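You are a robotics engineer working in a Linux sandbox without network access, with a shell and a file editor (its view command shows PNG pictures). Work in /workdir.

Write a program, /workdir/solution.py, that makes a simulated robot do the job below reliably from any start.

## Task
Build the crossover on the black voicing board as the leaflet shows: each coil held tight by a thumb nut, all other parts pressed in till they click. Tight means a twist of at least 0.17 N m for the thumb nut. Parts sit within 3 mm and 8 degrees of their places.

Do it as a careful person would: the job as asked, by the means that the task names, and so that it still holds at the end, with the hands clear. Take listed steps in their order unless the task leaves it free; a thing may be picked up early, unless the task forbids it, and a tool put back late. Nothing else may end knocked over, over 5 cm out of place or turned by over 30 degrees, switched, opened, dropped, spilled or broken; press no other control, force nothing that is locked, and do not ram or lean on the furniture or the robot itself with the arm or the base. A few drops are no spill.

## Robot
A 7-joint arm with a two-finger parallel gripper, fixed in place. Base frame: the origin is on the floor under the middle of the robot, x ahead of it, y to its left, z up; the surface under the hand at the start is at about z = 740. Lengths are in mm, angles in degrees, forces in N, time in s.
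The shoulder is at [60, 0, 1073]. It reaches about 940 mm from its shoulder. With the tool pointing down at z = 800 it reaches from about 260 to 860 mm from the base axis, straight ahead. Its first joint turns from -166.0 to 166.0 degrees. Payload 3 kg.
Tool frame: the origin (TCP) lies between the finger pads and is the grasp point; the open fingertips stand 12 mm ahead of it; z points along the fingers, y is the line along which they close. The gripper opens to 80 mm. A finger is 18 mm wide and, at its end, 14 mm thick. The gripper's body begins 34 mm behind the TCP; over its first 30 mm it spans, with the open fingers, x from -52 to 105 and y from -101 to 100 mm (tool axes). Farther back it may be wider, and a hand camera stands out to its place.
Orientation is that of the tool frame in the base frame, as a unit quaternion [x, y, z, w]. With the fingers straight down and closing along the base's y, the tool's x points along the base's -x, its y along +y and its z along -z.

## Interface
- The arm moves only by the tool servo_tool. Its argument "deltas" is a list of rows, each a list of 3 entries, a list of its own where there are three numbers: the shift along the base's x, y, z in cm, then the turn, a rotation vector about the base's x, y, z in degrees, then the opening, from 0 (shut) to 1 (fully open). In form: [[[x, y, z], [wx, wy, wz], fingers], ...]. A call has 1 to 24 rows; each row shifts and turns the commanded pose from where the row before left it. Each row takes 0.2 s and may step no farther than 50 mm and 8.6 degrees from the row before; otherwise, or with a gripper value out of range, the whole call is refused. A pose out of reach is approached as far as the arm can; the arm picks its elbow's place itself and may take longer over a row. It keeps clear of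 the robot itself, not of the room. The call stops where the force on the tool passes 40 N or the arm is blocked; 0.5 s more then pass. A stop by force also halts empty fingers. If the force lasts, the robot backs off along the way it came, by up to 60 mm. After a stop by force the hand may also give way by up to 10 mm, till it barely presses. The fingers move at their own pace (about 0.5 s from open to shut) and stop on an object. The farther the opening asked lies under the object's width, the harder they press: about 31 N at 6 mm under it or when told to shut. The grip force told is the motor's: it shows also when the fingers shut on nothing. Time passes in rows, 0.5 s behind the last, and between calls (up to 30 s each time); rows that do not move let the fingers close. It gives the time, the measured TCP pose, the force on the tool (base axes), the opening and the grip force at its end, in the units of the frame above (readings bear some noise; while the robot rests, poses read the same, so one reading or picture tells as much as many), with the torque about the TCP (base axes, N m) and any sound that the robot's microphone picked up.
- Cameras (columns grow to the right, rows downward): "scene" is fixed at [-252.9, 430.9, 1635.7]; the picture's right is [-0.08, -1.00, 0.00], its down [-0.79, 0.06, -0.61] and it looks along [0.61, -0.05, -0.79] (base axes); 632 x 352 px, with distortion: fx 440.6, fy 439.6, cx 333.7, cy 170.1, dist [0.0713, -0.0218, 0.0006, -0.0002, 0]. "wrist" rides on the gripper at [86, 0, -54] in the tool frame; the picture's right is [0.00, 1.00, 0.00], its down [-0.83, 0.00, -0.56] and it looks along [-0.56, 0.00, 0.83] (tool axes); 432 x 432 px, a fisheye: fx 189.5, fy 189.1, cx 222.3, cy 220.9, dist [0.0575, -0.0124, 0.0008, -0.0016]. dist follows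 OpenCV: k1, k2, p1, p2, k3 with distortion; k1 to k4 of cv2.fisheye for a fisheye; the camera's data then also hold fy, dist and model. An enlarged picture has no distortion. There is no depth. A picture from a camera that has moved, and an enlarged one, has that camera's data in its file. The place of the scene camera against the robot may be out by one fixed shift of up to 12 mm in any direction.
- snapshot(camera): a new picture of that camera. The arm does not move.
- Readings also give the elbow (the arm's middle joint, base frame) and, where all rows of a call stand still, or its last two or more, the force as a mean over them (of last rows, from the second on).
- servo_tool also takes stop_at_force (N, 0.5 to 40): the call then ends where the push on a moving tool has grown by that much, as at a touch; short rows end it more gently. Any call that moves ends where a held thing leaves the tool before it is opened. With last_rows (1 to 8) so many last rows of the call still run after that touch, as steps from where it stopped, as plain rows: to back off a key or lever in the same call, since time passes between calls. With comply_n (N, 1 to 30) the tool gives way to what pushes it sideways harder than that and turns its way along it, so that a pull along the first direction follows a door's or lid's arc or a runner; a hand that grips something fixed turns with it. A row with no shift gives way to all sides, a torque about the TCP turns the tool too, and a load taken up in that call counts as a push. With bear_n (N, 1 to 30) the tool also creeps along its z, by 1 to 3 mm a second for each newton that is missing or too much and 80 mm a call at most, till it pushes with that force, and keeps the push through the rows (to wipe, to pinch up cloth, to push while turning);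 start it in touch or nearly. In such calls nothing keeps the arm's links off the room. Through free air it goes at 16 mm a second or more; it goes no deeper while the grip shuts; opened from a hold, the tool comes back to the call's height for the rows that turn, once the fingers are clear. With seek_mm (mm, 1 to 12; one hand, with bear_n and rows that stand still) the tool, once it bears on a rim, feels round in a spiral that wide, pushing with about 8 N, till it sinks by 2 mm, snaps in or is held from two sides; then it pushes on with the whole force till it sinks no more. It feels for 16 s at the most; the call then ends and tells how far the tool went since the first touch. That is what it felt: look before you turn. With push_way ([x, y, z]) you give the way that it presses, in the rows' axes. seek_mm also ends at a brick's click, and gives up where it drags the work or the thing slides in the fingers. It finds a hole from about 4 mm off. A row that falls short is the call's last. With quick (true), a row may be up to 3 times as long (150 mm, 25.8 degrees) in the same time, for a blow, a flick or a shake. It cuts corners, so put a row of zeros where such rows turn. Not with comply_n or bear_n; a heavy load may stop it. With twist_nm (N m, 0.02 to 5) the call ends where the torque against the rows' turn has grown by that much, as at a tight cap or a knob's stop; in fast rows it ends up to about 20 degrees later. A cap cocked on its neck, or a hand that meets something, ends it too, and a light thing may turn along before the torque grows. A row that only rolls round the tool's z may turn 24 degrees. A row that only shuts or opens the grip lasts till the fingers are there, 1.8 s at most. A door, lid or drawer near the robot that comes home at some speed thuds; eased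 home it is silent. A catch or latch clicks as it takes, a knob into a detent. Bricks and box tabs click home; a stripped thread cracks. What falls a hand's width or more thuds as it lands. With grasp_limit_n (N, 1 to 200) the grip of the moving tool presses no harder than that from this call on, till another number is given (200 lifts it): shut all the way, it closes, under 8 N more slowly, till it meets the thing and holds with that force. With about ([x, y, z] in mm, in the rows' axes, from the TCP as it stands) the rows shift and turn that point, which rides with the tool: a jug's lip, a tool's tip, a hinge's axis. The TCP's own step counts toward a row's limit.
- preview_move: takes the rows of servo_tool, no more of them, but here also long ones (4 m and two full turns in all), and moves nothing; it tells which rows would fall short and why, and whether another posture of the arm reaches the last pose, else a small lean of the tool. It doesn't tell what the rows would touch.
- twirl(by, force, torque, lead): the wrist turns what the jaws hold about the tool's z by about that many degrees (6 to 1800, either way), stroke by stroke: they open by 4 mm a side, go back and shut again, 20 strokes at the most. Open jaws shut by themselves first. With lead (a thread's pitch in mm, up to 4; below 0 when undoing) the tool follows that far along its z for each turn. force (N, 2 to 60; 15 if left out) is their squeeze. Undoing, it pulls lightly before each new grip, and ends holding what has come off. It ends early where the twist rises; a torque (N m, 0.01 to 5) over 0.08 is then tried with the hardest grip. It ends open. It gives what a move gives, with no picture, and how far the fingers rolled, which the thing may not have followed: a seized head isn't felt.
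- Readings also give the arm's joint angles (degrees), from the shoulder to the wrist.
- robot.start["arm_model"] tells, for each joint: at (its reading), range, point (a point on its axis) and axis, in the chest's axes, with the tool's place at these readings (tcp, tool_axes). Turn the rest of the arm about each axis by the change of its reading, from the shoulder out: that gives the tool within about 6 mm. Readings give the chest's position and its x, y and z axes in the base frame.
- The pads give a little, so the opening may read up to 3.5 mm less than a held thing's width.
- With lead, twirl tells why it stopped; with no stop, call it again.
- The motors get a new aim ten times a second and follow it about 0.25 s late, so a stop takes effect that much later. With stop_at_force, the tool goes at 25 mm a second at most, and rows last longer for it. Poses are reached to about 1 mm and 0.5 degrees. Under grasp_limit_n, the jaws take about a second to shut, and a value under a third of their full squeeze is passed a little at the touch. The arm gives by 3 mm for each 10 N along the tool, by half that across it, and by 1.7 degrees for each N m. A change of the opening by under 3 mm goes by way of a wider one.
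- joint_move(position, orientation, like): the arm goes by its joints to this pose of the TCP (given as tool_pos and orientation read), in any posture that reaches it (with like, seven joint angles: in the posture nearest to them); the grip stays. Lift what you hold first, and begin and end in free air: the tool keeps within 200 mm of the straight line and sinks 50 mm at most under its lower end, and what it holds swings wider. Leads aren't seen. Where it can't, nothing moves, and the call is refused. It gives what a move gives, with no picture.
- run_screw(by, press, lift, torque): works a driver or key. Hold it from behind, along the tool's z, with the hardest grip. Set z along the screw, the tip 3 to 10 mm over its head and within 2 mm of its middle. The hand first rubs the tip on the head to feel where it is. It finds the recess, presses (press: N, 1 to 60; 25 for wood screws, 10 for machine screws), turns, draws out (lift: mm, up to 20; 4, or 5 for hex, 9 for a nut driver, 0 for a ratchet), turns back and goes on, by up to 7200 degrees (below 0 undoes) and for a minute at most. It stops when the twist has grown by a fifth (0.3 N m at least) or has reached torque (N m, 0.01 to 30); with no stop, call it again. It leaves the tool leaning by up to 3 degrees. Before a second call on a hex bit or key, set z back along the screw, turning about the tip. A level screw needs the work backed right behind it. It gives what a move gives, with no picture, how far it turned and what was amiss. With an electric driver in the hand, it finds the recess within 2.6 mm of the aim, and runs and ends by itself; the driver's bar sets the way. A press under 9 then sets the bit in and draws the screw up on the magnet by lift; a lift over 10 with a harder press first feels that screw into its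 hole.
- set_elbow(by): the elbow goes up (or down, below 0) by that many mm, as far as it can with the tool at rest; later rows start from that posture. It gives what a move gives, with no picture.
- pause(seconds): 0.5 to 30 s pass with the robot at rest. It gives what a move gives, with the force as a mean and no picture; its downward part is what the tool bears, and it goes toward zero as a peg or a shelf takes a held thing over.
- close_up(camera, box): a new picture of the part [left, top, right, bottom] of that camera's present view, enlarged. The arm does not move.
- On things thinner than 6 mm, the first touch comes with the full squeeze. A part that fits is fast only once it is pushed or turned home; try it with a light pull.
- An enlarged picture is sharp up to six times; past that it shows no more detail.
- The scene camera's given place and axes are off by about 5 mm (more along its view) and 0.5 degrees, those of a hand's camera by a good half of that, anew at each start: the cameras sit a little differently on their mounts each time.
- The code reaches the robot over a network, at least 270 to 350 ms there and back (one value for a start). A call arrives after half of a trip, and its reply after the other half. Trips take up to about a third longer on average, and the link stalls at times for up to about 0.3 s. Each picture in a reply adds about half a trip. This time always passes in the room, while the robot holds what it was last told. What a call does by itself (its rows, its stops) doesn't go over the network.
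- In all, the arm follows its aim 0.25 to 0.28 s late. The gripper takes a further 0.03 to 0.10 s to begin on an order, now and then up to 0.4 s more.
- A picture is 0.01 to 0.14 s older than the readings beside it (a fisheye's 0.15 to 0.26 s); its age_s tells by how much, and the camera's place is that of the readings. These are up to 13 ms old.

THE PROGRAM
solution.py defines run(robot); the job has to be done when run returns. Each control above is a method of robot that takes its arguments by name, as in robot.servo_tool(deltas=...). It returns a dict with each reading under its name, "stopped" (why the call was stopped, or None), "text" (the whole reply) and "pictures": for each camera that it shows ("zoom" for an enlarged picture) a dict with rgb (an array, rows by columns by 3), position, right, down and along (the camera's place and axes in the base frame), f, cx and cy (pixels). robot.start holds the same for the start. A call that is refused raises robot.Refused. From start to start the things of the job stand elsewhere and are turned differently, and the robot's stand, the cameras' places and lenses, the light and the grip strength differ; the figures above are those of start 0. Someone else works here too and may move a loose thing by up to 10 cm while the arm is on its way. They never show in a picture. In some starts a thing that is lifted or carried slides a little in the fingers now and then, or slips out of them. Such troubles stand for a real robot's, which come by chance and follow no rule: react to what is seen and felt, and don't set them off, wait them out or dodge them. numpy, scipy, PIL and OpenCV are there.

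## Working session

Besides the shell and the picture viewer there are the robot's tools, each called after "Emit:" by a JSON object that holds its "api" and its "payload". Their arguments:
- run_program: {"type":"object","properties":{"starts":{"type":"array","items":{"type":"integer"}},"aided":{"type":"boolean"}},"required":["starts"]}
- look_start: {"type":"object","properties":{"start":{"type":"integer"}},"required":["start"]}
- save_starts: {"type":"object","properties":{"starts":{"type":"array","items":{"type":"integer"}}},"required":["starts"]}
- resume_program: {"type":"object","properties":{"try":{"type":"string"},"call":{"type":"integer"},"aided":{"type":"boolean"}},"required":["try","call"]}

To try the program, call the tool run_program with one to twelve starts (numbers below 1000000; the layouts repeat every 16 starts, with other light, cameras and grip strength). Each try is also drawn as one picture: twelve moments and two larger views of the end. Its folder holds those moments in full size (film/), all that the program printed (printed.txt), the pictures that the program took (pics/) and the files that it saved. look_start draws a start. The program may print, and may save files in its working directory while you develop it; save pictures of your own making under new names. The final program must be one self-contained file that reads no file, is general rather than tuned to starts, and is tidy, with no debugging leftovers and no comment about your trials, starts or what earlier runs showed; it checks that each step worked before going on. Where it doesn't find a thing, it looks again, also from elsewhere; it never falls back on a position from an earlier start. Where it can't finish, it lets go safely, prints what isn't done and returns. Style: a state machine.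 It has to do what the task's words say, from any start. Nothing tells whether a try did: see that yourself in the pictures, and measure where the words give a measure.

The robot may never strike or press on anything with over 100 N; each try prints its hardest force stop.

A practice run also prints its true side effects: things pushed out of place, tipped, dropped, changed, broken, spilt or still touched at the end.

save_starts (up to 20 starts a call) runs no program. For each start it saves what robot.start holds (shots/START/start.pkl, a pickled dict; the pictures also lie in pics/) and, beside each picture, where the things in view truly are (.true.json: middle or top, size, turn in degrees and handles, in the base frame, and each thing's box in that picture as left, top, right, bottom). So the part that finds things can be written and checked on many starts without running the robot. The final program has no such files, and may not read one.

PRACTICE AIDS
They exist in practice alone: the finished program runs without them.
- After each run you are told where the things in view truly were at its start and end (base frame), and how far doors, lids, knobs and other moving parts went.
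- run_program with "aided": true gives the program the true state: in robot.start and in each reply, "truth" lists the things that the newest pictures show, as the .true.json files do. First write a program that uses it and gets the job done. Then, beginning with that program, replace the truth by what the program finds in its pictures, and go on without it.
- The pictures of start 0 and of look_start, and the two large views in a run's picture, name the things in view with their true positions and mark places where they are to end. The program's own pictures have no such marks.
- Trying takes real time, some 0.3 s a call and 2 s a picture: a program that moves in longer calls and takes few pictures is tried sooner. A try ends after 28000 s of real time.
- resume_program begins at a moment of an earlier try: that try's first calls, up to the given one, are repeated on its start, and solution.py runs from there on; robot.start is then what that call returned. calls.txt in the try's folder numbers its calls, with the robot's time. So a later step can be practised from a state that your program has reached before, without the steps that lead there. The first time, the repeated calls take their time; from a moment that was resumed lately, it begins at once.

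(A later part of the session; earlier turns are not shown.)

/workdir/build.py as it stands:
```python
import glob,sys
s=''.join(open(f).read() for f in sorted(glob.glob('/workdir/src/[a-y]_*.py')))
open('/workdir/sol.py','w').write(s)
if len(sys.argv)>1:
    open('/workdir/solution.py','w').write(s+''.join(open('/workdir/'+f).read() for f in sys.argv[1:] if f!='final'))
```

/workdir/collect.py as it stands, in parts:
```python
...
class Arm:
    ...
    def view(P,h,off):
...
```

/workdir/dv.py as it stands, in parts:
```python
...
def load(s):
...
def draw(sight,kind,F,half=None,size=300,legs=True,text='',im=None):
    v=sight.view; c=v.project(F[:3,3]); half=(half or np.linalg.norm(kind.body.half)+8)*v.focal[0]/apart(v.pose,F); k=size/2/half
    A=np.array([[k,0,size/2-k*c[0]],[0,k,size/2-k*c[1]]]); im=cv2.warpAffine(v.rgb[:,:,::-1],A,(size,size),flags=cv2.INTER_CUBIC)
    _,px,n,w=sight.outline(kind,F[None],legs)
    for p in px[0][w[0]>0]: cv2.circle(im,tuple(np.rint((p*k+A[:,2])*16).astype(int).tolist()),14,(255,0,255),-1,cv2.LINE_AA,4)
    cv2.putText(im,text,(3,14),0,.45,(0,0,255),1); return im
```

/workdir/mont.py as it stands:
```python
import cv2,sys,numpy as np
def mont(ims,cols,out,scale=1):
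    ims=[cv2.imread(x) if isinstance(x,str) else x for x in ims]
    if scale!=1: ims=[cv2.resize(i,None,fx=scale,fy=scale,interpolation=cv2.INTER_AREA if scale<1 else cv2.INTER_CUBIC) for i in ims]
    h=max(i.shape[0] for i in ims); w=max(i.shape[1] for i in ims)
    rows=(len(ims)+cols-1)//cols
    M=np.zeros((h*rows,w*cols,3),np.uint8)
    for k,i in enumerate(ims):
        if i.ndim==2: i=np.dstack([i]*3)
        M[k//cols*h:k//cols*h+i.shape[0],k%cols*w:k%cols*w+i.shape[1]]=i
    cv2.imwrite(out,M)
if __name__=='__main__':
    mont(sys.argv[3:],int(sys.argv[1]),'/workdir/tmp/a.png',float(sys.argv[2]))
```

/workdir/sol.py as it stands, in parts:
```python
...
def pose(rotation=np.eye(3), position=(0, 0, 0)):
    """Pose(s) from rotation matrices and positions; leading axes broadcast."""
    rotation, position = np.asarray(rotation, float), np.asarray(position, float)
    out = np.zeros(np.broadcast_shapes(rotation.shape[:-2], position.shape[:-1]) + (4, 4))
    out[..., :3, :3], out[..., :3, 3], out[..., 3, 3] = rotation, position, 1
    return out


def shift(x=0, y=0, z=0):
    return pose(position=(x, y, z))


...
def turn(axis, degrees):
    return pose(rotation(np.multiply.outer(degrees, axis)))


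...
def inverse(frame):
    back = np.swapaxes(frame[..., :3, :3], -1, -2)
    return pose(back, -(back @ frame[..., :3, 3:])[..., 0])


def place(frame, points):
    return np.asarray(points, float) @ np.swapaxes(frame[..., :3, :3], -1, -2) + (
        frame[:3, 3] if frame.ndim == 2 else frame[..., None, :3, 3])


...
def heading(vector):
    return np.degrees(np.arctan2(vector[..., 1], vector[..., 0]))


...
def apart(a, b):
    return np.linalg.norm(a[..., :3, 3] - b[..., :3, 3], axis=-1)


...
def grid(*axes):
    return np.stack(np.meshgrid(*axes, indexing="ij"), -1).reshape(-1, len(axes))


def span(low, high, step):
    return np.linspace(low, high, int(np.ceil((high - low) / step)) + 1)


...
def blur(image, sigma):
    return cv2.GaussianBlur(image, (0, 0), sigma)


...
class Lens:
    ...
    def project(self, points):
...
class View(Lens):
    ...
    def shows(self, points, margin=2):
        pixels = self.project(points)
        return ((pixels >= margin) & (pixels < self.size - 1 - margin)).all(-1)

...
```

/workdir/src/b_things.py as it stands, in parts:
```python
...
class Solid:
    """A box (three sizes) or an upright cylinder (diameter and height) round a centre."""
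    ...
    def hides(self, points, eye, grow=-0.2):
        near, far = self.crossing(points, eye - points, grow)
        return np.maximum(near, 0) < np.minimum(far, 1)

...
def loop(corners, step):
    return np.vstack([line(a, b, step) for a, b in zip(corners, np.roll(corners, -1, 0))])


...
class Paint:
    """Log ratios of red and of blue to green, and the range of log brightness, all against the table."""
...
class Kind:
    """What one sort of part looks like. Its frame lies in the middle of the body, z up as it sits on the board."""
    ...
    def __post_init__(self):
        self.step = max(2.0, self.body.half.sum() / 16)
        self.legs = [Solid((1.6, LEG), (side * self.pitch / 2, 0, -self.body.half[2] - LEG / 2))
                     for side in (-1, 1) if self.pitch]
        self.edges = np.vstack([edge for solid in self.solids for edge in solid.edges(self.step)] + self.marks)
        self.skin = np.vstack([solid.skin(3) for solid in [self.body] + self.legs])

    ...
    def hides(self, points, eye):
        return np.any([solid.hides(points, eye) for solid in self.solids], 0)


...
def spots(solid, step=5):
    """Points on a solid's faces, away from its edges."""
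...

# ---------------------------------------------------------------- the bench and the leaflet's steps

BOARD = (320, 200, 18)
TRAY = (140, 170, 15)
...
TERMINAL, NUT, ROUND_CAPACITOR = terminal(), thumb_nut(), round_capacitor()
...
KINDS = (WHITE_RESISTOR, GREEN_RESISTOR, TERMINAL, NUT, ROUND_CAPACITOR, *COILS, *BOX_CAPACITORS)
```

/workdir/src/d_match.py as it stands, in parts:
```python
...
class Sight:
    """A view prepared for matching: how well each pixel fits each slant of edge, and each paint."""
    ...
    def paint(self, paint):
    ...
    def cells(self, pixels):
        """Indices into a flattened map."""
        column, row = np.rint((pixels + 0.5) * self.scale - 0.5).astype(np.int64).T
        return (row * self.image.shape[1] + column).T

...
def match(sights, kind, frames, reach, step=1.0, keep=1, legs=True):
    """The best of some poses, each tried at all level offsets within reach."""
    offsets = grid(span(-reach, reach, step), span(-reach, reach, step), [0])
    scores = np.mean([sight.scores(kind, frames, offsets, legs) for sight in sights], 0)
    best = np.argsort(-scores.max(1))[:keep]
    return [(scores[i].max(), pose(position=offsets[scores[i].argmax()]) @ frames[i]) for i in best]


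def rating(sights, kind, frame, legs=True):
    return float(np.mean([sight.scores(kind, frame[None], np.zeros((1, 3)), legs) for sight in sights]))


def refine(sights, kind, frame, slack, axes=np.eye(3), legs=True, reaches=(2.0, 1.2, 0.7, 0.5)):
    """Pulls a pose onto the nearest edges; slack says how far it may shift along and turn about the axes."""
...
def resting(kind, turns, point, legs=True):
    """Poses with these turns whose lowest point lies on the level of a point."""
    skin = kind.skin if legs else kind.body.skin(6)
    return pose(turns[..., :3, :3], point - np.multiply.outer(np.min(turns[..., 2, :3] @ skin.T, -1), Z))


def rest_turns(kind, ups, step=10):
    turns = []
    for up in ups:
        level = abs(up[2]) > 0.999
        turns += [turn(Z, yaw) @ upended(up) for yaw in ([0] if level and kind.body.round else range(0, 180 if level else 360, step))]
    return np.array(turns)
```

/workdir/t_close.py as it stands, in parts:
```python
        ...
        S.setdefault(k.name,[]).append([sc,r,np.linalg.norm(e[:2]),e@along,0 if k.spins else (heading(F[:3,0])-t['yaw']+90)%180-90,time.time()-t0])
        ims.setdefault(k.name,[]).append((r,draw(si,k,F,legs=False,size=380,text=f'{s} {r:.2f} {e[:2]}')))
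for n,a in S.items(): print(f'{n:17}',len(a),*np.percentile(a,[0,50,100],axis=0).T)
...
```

View /workdir/tmp/a.png

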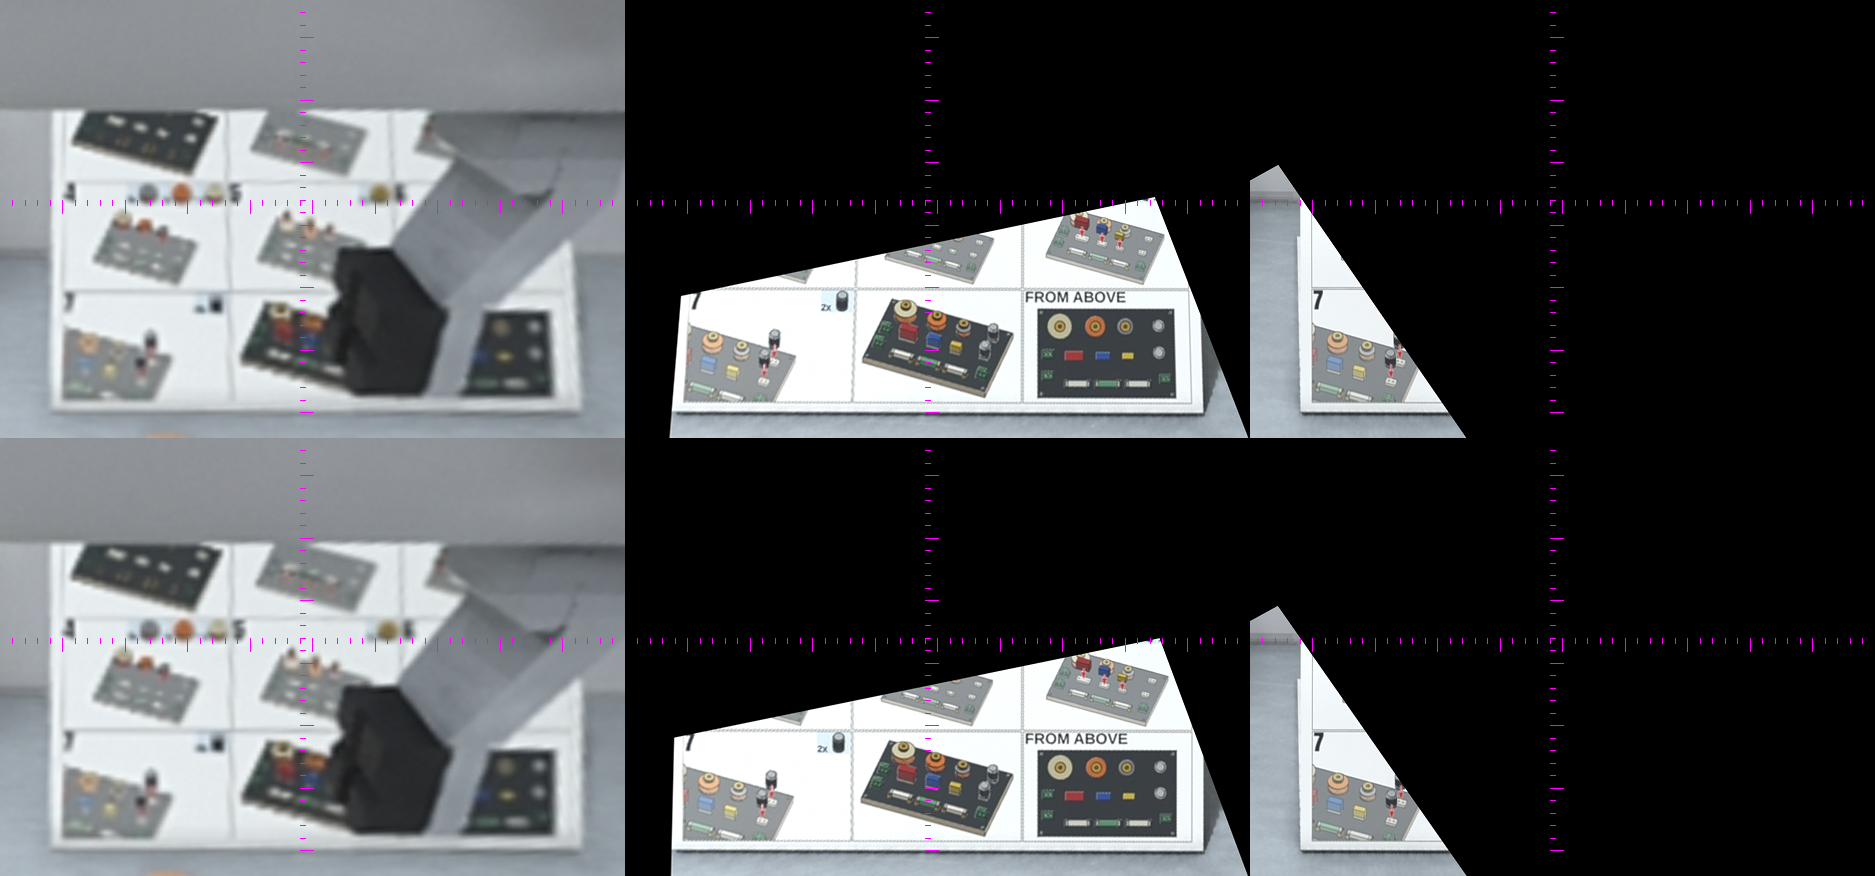

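```bash
cd /workdir && python3 - <<'E'
s=open('src/b_things.py').read()
s=s.replace('''

# ---------------------------------------------------------------- the bench and''','''

def leaflet():
    sheet = Solid((423, 307, 1), (0, 153.5, -0.5))
    panels = ([(79, 12, 0), (191, 12, 0), (191, 81, 0), (79, 81, 0)], [(-61, 39, 0), (43, 9, 0), (62, 62, 0), (-38, 91, 0)])
    return Kind("leaflet", sheet, [sheet], {Paint(0.02, -0.04): spots(sheet, 30)}, [loop(p, 6) for p in panels])


# ---------------------------------------------------------------- the bench and''')
s=s.replace("self.step = max(2.0, self.body.half.sum() / 16)","self.step = np.clip(self.body.half.sum() / 16, 2, 8)")
s+='''LEAFLET, LEAFLET_LEAN = leaflet(), 30
'''
open('src/b_things.py','w').write(s)
s=open('src/d_match.py').read()
s+='''
def spot(sight, kind, turns, tiles, least):
    """Rated poses of all parts of a kind that a view shows on some tiles, which are 40 mm wide."""
    promise = blur(sight.paint(next(iter(kind.paints))), 2) * np.minimum(blur(sight.sharp, 6) / 0.15, 1)
    probes = tiles[:, None] + grid(span(-20, 20, 4), span(-20, 20, 4), [kind.body.half[2]])
    promise = promise.take(sight.cells(sight.view.project(probes)), mode="clip") * sight.view.shows(probes)
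    found = []
    for tile in tiles[promise.max(1) > 0.45]:
        score, frame = match([sight], kind, resting(kind, turns, tile, legs=False), 22, 1.5, legs=False)[0]
        if score > least / 2:
            around = pose(position=frame[:3, 3]) @ turn(Z, [0] if kind.spins else span(-6, 6, 3)) @ pose(frame[:3, :3])
            found.append(match([sight], kind, around, 5, legs=False)[0])
    return [(score, frame) for score, frame in found if score > least]


def find_leaflet(views, table):
    """The pose of the leaflet's sheet, which leans back behind the board, and its rating."""
    sights = [Sight(view, table[:3, 3], res=2.5) for view in views]
    leans = turn(Z, span(-21, 21, 3)) @ turn(X, 90 - LEAFLET_LEAN)
    found = [match(sights, LEAFLET, table @ shift(u, v) @ leans, 12, 3)[0]
             for u, v in grid(span(-168, 168, 24), span(130, 298, 24))]
    frame = refine(sights, LEAFLET, max(found, key=lambda f: f[0])[1], (9, 9, 0, 0, 0, 3), reaches=(3, 2, 1, 1))
    return frame, rating(sights, LEAFLET, frame) * len(sights)

'''
open('src/d_match.py','w').write(s)
E
cat > t_survey.py <<'E'
from dv import *
ims=[]; TP={}; FP={}
for s in map(int,sys.argv[1:]):
    d,B=load(s); views=[x['view'] for x in d['data'] if x['tag'] in('survey','tray')]
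    t0=time.time(); L,r=find_leaflet(views[1:6:2],B@shift(z=-18)); t1=time.time()
    Lb=inverse(B)@L
    ims.append(draw(Sight(views[3],L[:3,3]),LEAFLET,L,half=300,text=f'{s} {r:.2f}'))
    uv=grid(span(-480,440,40),span(-220,260,40),[-18]); 
    uv[(abs(uv[:,0]-274)<70)&(abs(uv[:,1]-25)<85),2]=-3
    uv=uv[~((abs(uv[:,0])<145)&(abs(uv[:,1])<85))]; tiles=place(B,uv)
    Li=inverse(L); blocked=lambda p,e:LEAFLET.body.hides(place(Li,p),place(Li,e),3)
    found=[]
    for v in views:
        si=Sight(v,np.array([*v.pose[:2,3],740]),blocked)
        for k in KINDS:
            found+=[(sc,k,F) for sc,F in spot(si,k,rest_turns(k,[Z,Y] if k is ROUND_CAPACITOR else [Z]),tiles,0.17)]
    keep=[]
    for sc,k,F in sorted(found,key=lambda f:-f[0]):
        if all(apart(F,G)>(16 if kk is k else 12) for _,kk,G in keep): keep.append((sc,k,F))
    things=[t for t in d['things'] if 'round' not in t['name']]+list(d['rounds'].values()); hit=set(); fp=[]
    for sc,k,F in keep:
        j=[i for i,t in enumerate(things) if t['name']==k.name and np.linalg.norm(F[:2,3]-t['centre'][:2])<12]
        if j and j[0] not in hit: hit.add(j[0]); TP.setdefault(k.name,[]).append(sc)
        else: FP.setdefault(k.name,[]).append(sc); fp.append((k.name,round(sc,2),place(inverse(B),F[:3,3]).round().tolist()))
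    print(s,round(r,2),Lb[:2,3],heading(Lb[:3,0]).round(1),round(t1-t0,1),round(time.time()-t1,1),'miss',[t['name'] for i,t in enumerate(things) if i not in hit],'fp',len(fp),fp[:3])
for n in TP: print(f'{n:18}',np.sort(TP[n])[:4],np.median(TP[n]).round(2),np.sort(FP.get(n,[]))[::-1][:4])
mont(ims,6,'tmp/a.png')
E
python3 build.py && python3 t_survey.py 20 21 22 23 24 25 26 27 28 29 30 31 2>&1 | sed 's/np.float64//g'
```

```text
20 0.88 [-84.19 205.97] -0.2 3.4 30.7 miss ['round capacitor'] fp 158 [('round capacitor', (0.54), [25.0, -247.0, -6.0]), ('terminal block', (0.51), [134.0, -55.0, -6.0]), ('round capacitor', (0.48), [-144.0, -81.0, -6.0])]
21 0.9 [ 72.1  199.25] 3.1 4.1 35.6 miss [] fp 174 [('white resistor', (0.49), [317.0, -63.0, -12.0]), ('round capacitor', (0.48), [-220.0, 42.0, 1.0]), ('round capacitor', (0.41), [-237.0, -168.0, 1.0])]
22 0.97 [-97.19 191.86] 4.8 4.2 30.2 miss [] fp 158 [('terminal block', (0.56), [-135.0, -50.0, -6.0]), ('terminal block', (0.51), [138.0, -56.0, -6.0]), ('round capacitor', (0.46), [-141.0, -25.0, -6.0])]
23 0.86 [ -2.86 174.43] -2.8 4.2 27.9 miss ['thumb nut', 'round capacitor'] fp 166 [('white resistor', (0.51), [-171.0, 184.0, -12.0]), ('terminal block', (0.48), [137.0, -56.0, -6.0]), ('round capacitor', (0.44), [-141.0, -87.0, -6.0])]
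24 0.92 [-19.58 157.14] 13.0 4.0 30.5 miss ['round capacitor'] fp 167 [('white resistor', (0.58), [161.0, -72.0, -12.0]), ('terminal block', (0.5), [137.0, -57.0, -6.0]), ('green resistor', (0.47), [202.0, -217.0, -12.0])]
25 0.88 [-77.26 221.64] 8.5 4.2 20.2 miss ['round capacitor'] fp 168 [('terminal block', (0.55), [-134.0, -50.0, -6.0]), ('terminal block', (0.51), [136.0, -56.0, -6.0]), ('white resistor', (0.44), [312.0, -65.0, -12.0])]
26 0.91 [-81.8  212.82] -9.7 2.7 19.8 miss ['thumb nut', 'round capacitor'] fp 181 [('white resistor', (0.47), [304.0, -63.0, -12.0]), ('round capacitor', (0.46), [-163.0, -243.0, -6.0]), ('grey coil', (0.44), [176.0, -58.0, -8.0])]
27 0.95 [-130.75  203.86] -5.5 2.7 19.0 miss [] fp 147 [('terminal block', (0.46), [138.0, -57.0, -6.0]), ('round capacitor', (0.45), [281.0, -40.0, -6.0]), ('round capacitor', (0.44), [-153.0, -80.0, -6.0])]
28 0.9 [-69.15 188.14] -0.4 2.8 24.5 miss [] fp 215 [('round capacitor', (0.54), [-247.0, -2.0, 1.0]), ('round capacitor', (0.5), [113.0, -247.0, -6.0]), ('white resistor', (0.47), [156.0, 215.0, -12.0])]
29 0.71 [-16.1 229.5] 2.7 2.7 19.5 miss [] fp 163 [('white resistor', (0.5), [299.0, -63.0, -12.0]), ('terminal block', (0.42), [138.0, -56.0, -6.0]), ('round capacitor', (0.39), [149.0, -24.0, -6.0])]
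30 0.9 [ 54.65 211.73] -0.0 2.7 23.8 miss [] fp 194 [('white resistor', (0.53), [161.0, -41.0, -12.0]), ('round capacitor', (0.53), [-234.0, 3.0, 1.0]), ('white resistor', (0.47), [162.0, -73.0, -12.0])]
31 0.86 [ 11.2  230.53] -4.3 2.7 23.3 miss [] fp 172 [('round capacitor', (0.52), [63.0, -247.0, -6.0]), ('round capacitor', (0.51), [252.0, -247.0, -6.0]), ('green resistor', (0.4), [158.0, -55.0, -12.0])]
thumb nut          [0.47 0.54 0.7  0.71] 0.77 [0.25 0.23 0.23 0.19]
orange coil        [0.71 0.71 0.72 0.72] 0.73 [0.35 0.21 0.18 0.18]
red capacitor      [0.45 0.64 0.67 0.68] 0.7 [0.24 0.22 0.22 0.21]
cream coil         [0.54 0.6  0.6  0.6 ] 0.63 [0.39 0.34 0.33 0.32]
green resistor     [0.47 0.52 0.54 0.54] 0.57 [0.47 0.41 0.4  0.35]
yellow capacitor   [0.59 0.6  0.61 0.62] 0.63 [0.32 0.27 0.26 0.24]
terminal block     [0.27 0.43 0.44 0.45] 0.56 [0.56 0.55 0.51 0.51]
grey coil          [0.48 0.57 0.58 0.59] 0.62 [0.46 0.45 0.44 0.38]
white resistor     [0.38 0.42 0.42 0.42] 0.5 [0.58 0.53 0.51 0.5 ]
blue capacitor     [0.44 0.44 0.45 0.45] 0.47 []
round capacitor    [0.21 0.28 0.3  0.31] 0.31 [0.54 0.54 0.53 0.52]
```

View /workdir/tmp/a.png

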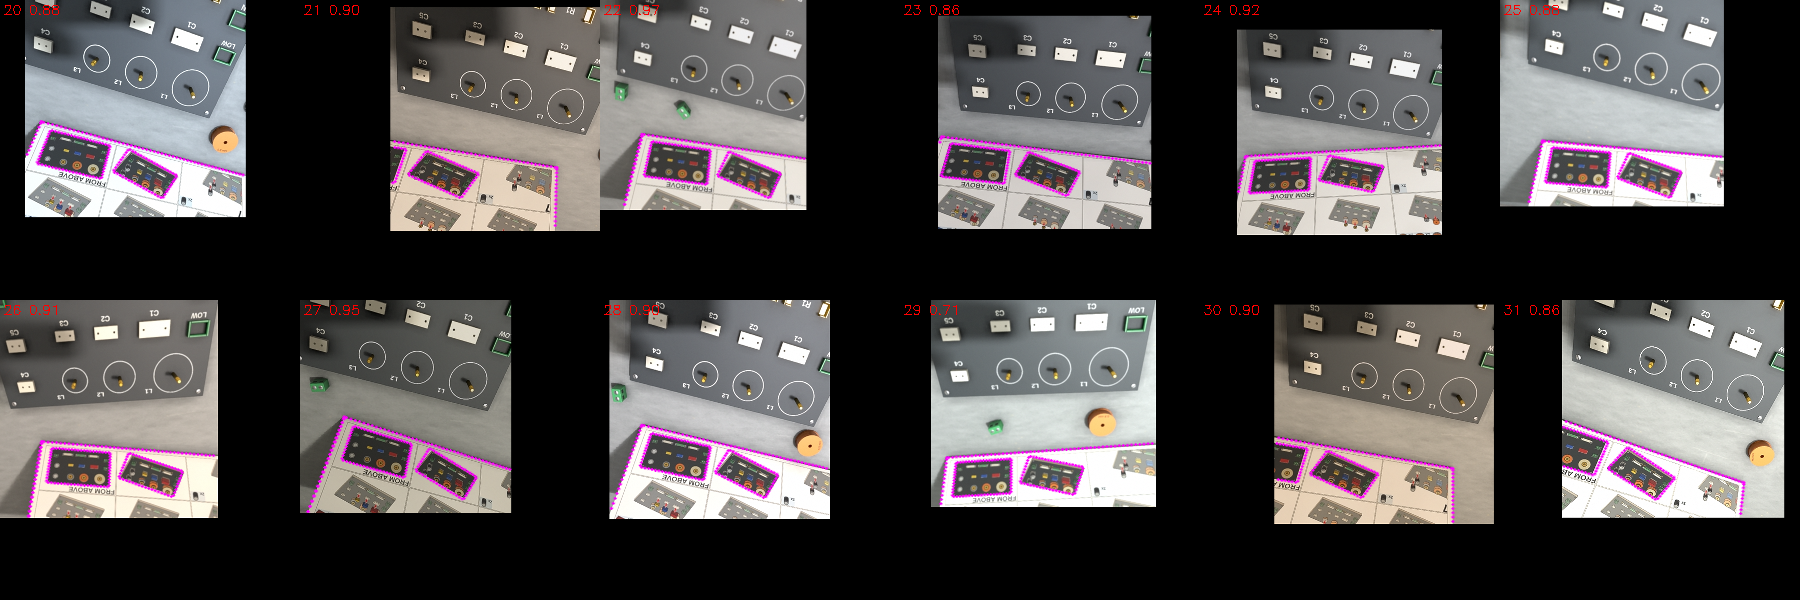

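```bash
cd /workdir && cat > tmp/rc.py <<'E'
import sys; sys.path.insert(0,'/workdir')
from dv import *
ims=[]
for s in range(20,32):
    d,B=load(s)
    for x in d['data']:
        if x['tag']=='tray':
            v=x['view']; si=Sight(v,place(B,[270,0,0])); c=v.project(place(B,[260,-10,10])); im=cv2.getRectSubPix(v.rgb[:,:,::-1].copy(),(300,300),tuple(c))
            L=cv2.getRectSubPix(v.image[...,0].copy(),(300,300),tuple(c)); im2=cv2.applyColorMap(np.clip(-L/2.5*255,0,255).astype(np.uint8),cv2.COLORMAP_JET)
            cv2.putText(im,str(s),(3,14),0,.5,(0,0,255),1); ims+=[im,im2]
    print(s,[(np.round(place(inverse(B),t['centre'])).tolist(),t['yaw'],t['tilt']) for t in d['rounds'].values()])
mont(ims,6,'tmp/a.png')
E
python3 tmp/rc.py
```

```text
20 [([318.0, -38.0, 9.0], 86.0, 90)]
21 [([272.0, 7.0, 10.0], 139.0, 90)]
22 [([254.0, 44.0, 16.0], -54.0, 35)]
23 [([241.0, 21.0, 12.0], -90.0, 0)]
24 [([241.0, 22.0, 12.0], -45.0, 0)]
25 [([241.0, 23.0, 12.0], -45.0, 0)]
26 [([240.0, 22.0, 12.0], -135.0, 0)]
27 [([288.0, 4.0, 9.0], -136.0, 90)]
28 [([263.0, 11.0, 10.0], -137.0, 90)]
29 [([267.0, -35.0, 10.0], -23.0, 90)]
30 [([307.0, -34.0, 10.0], 72.0, 90)]
31 [([360.0, -20.0, -4.0], 0.0, 95)]
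```

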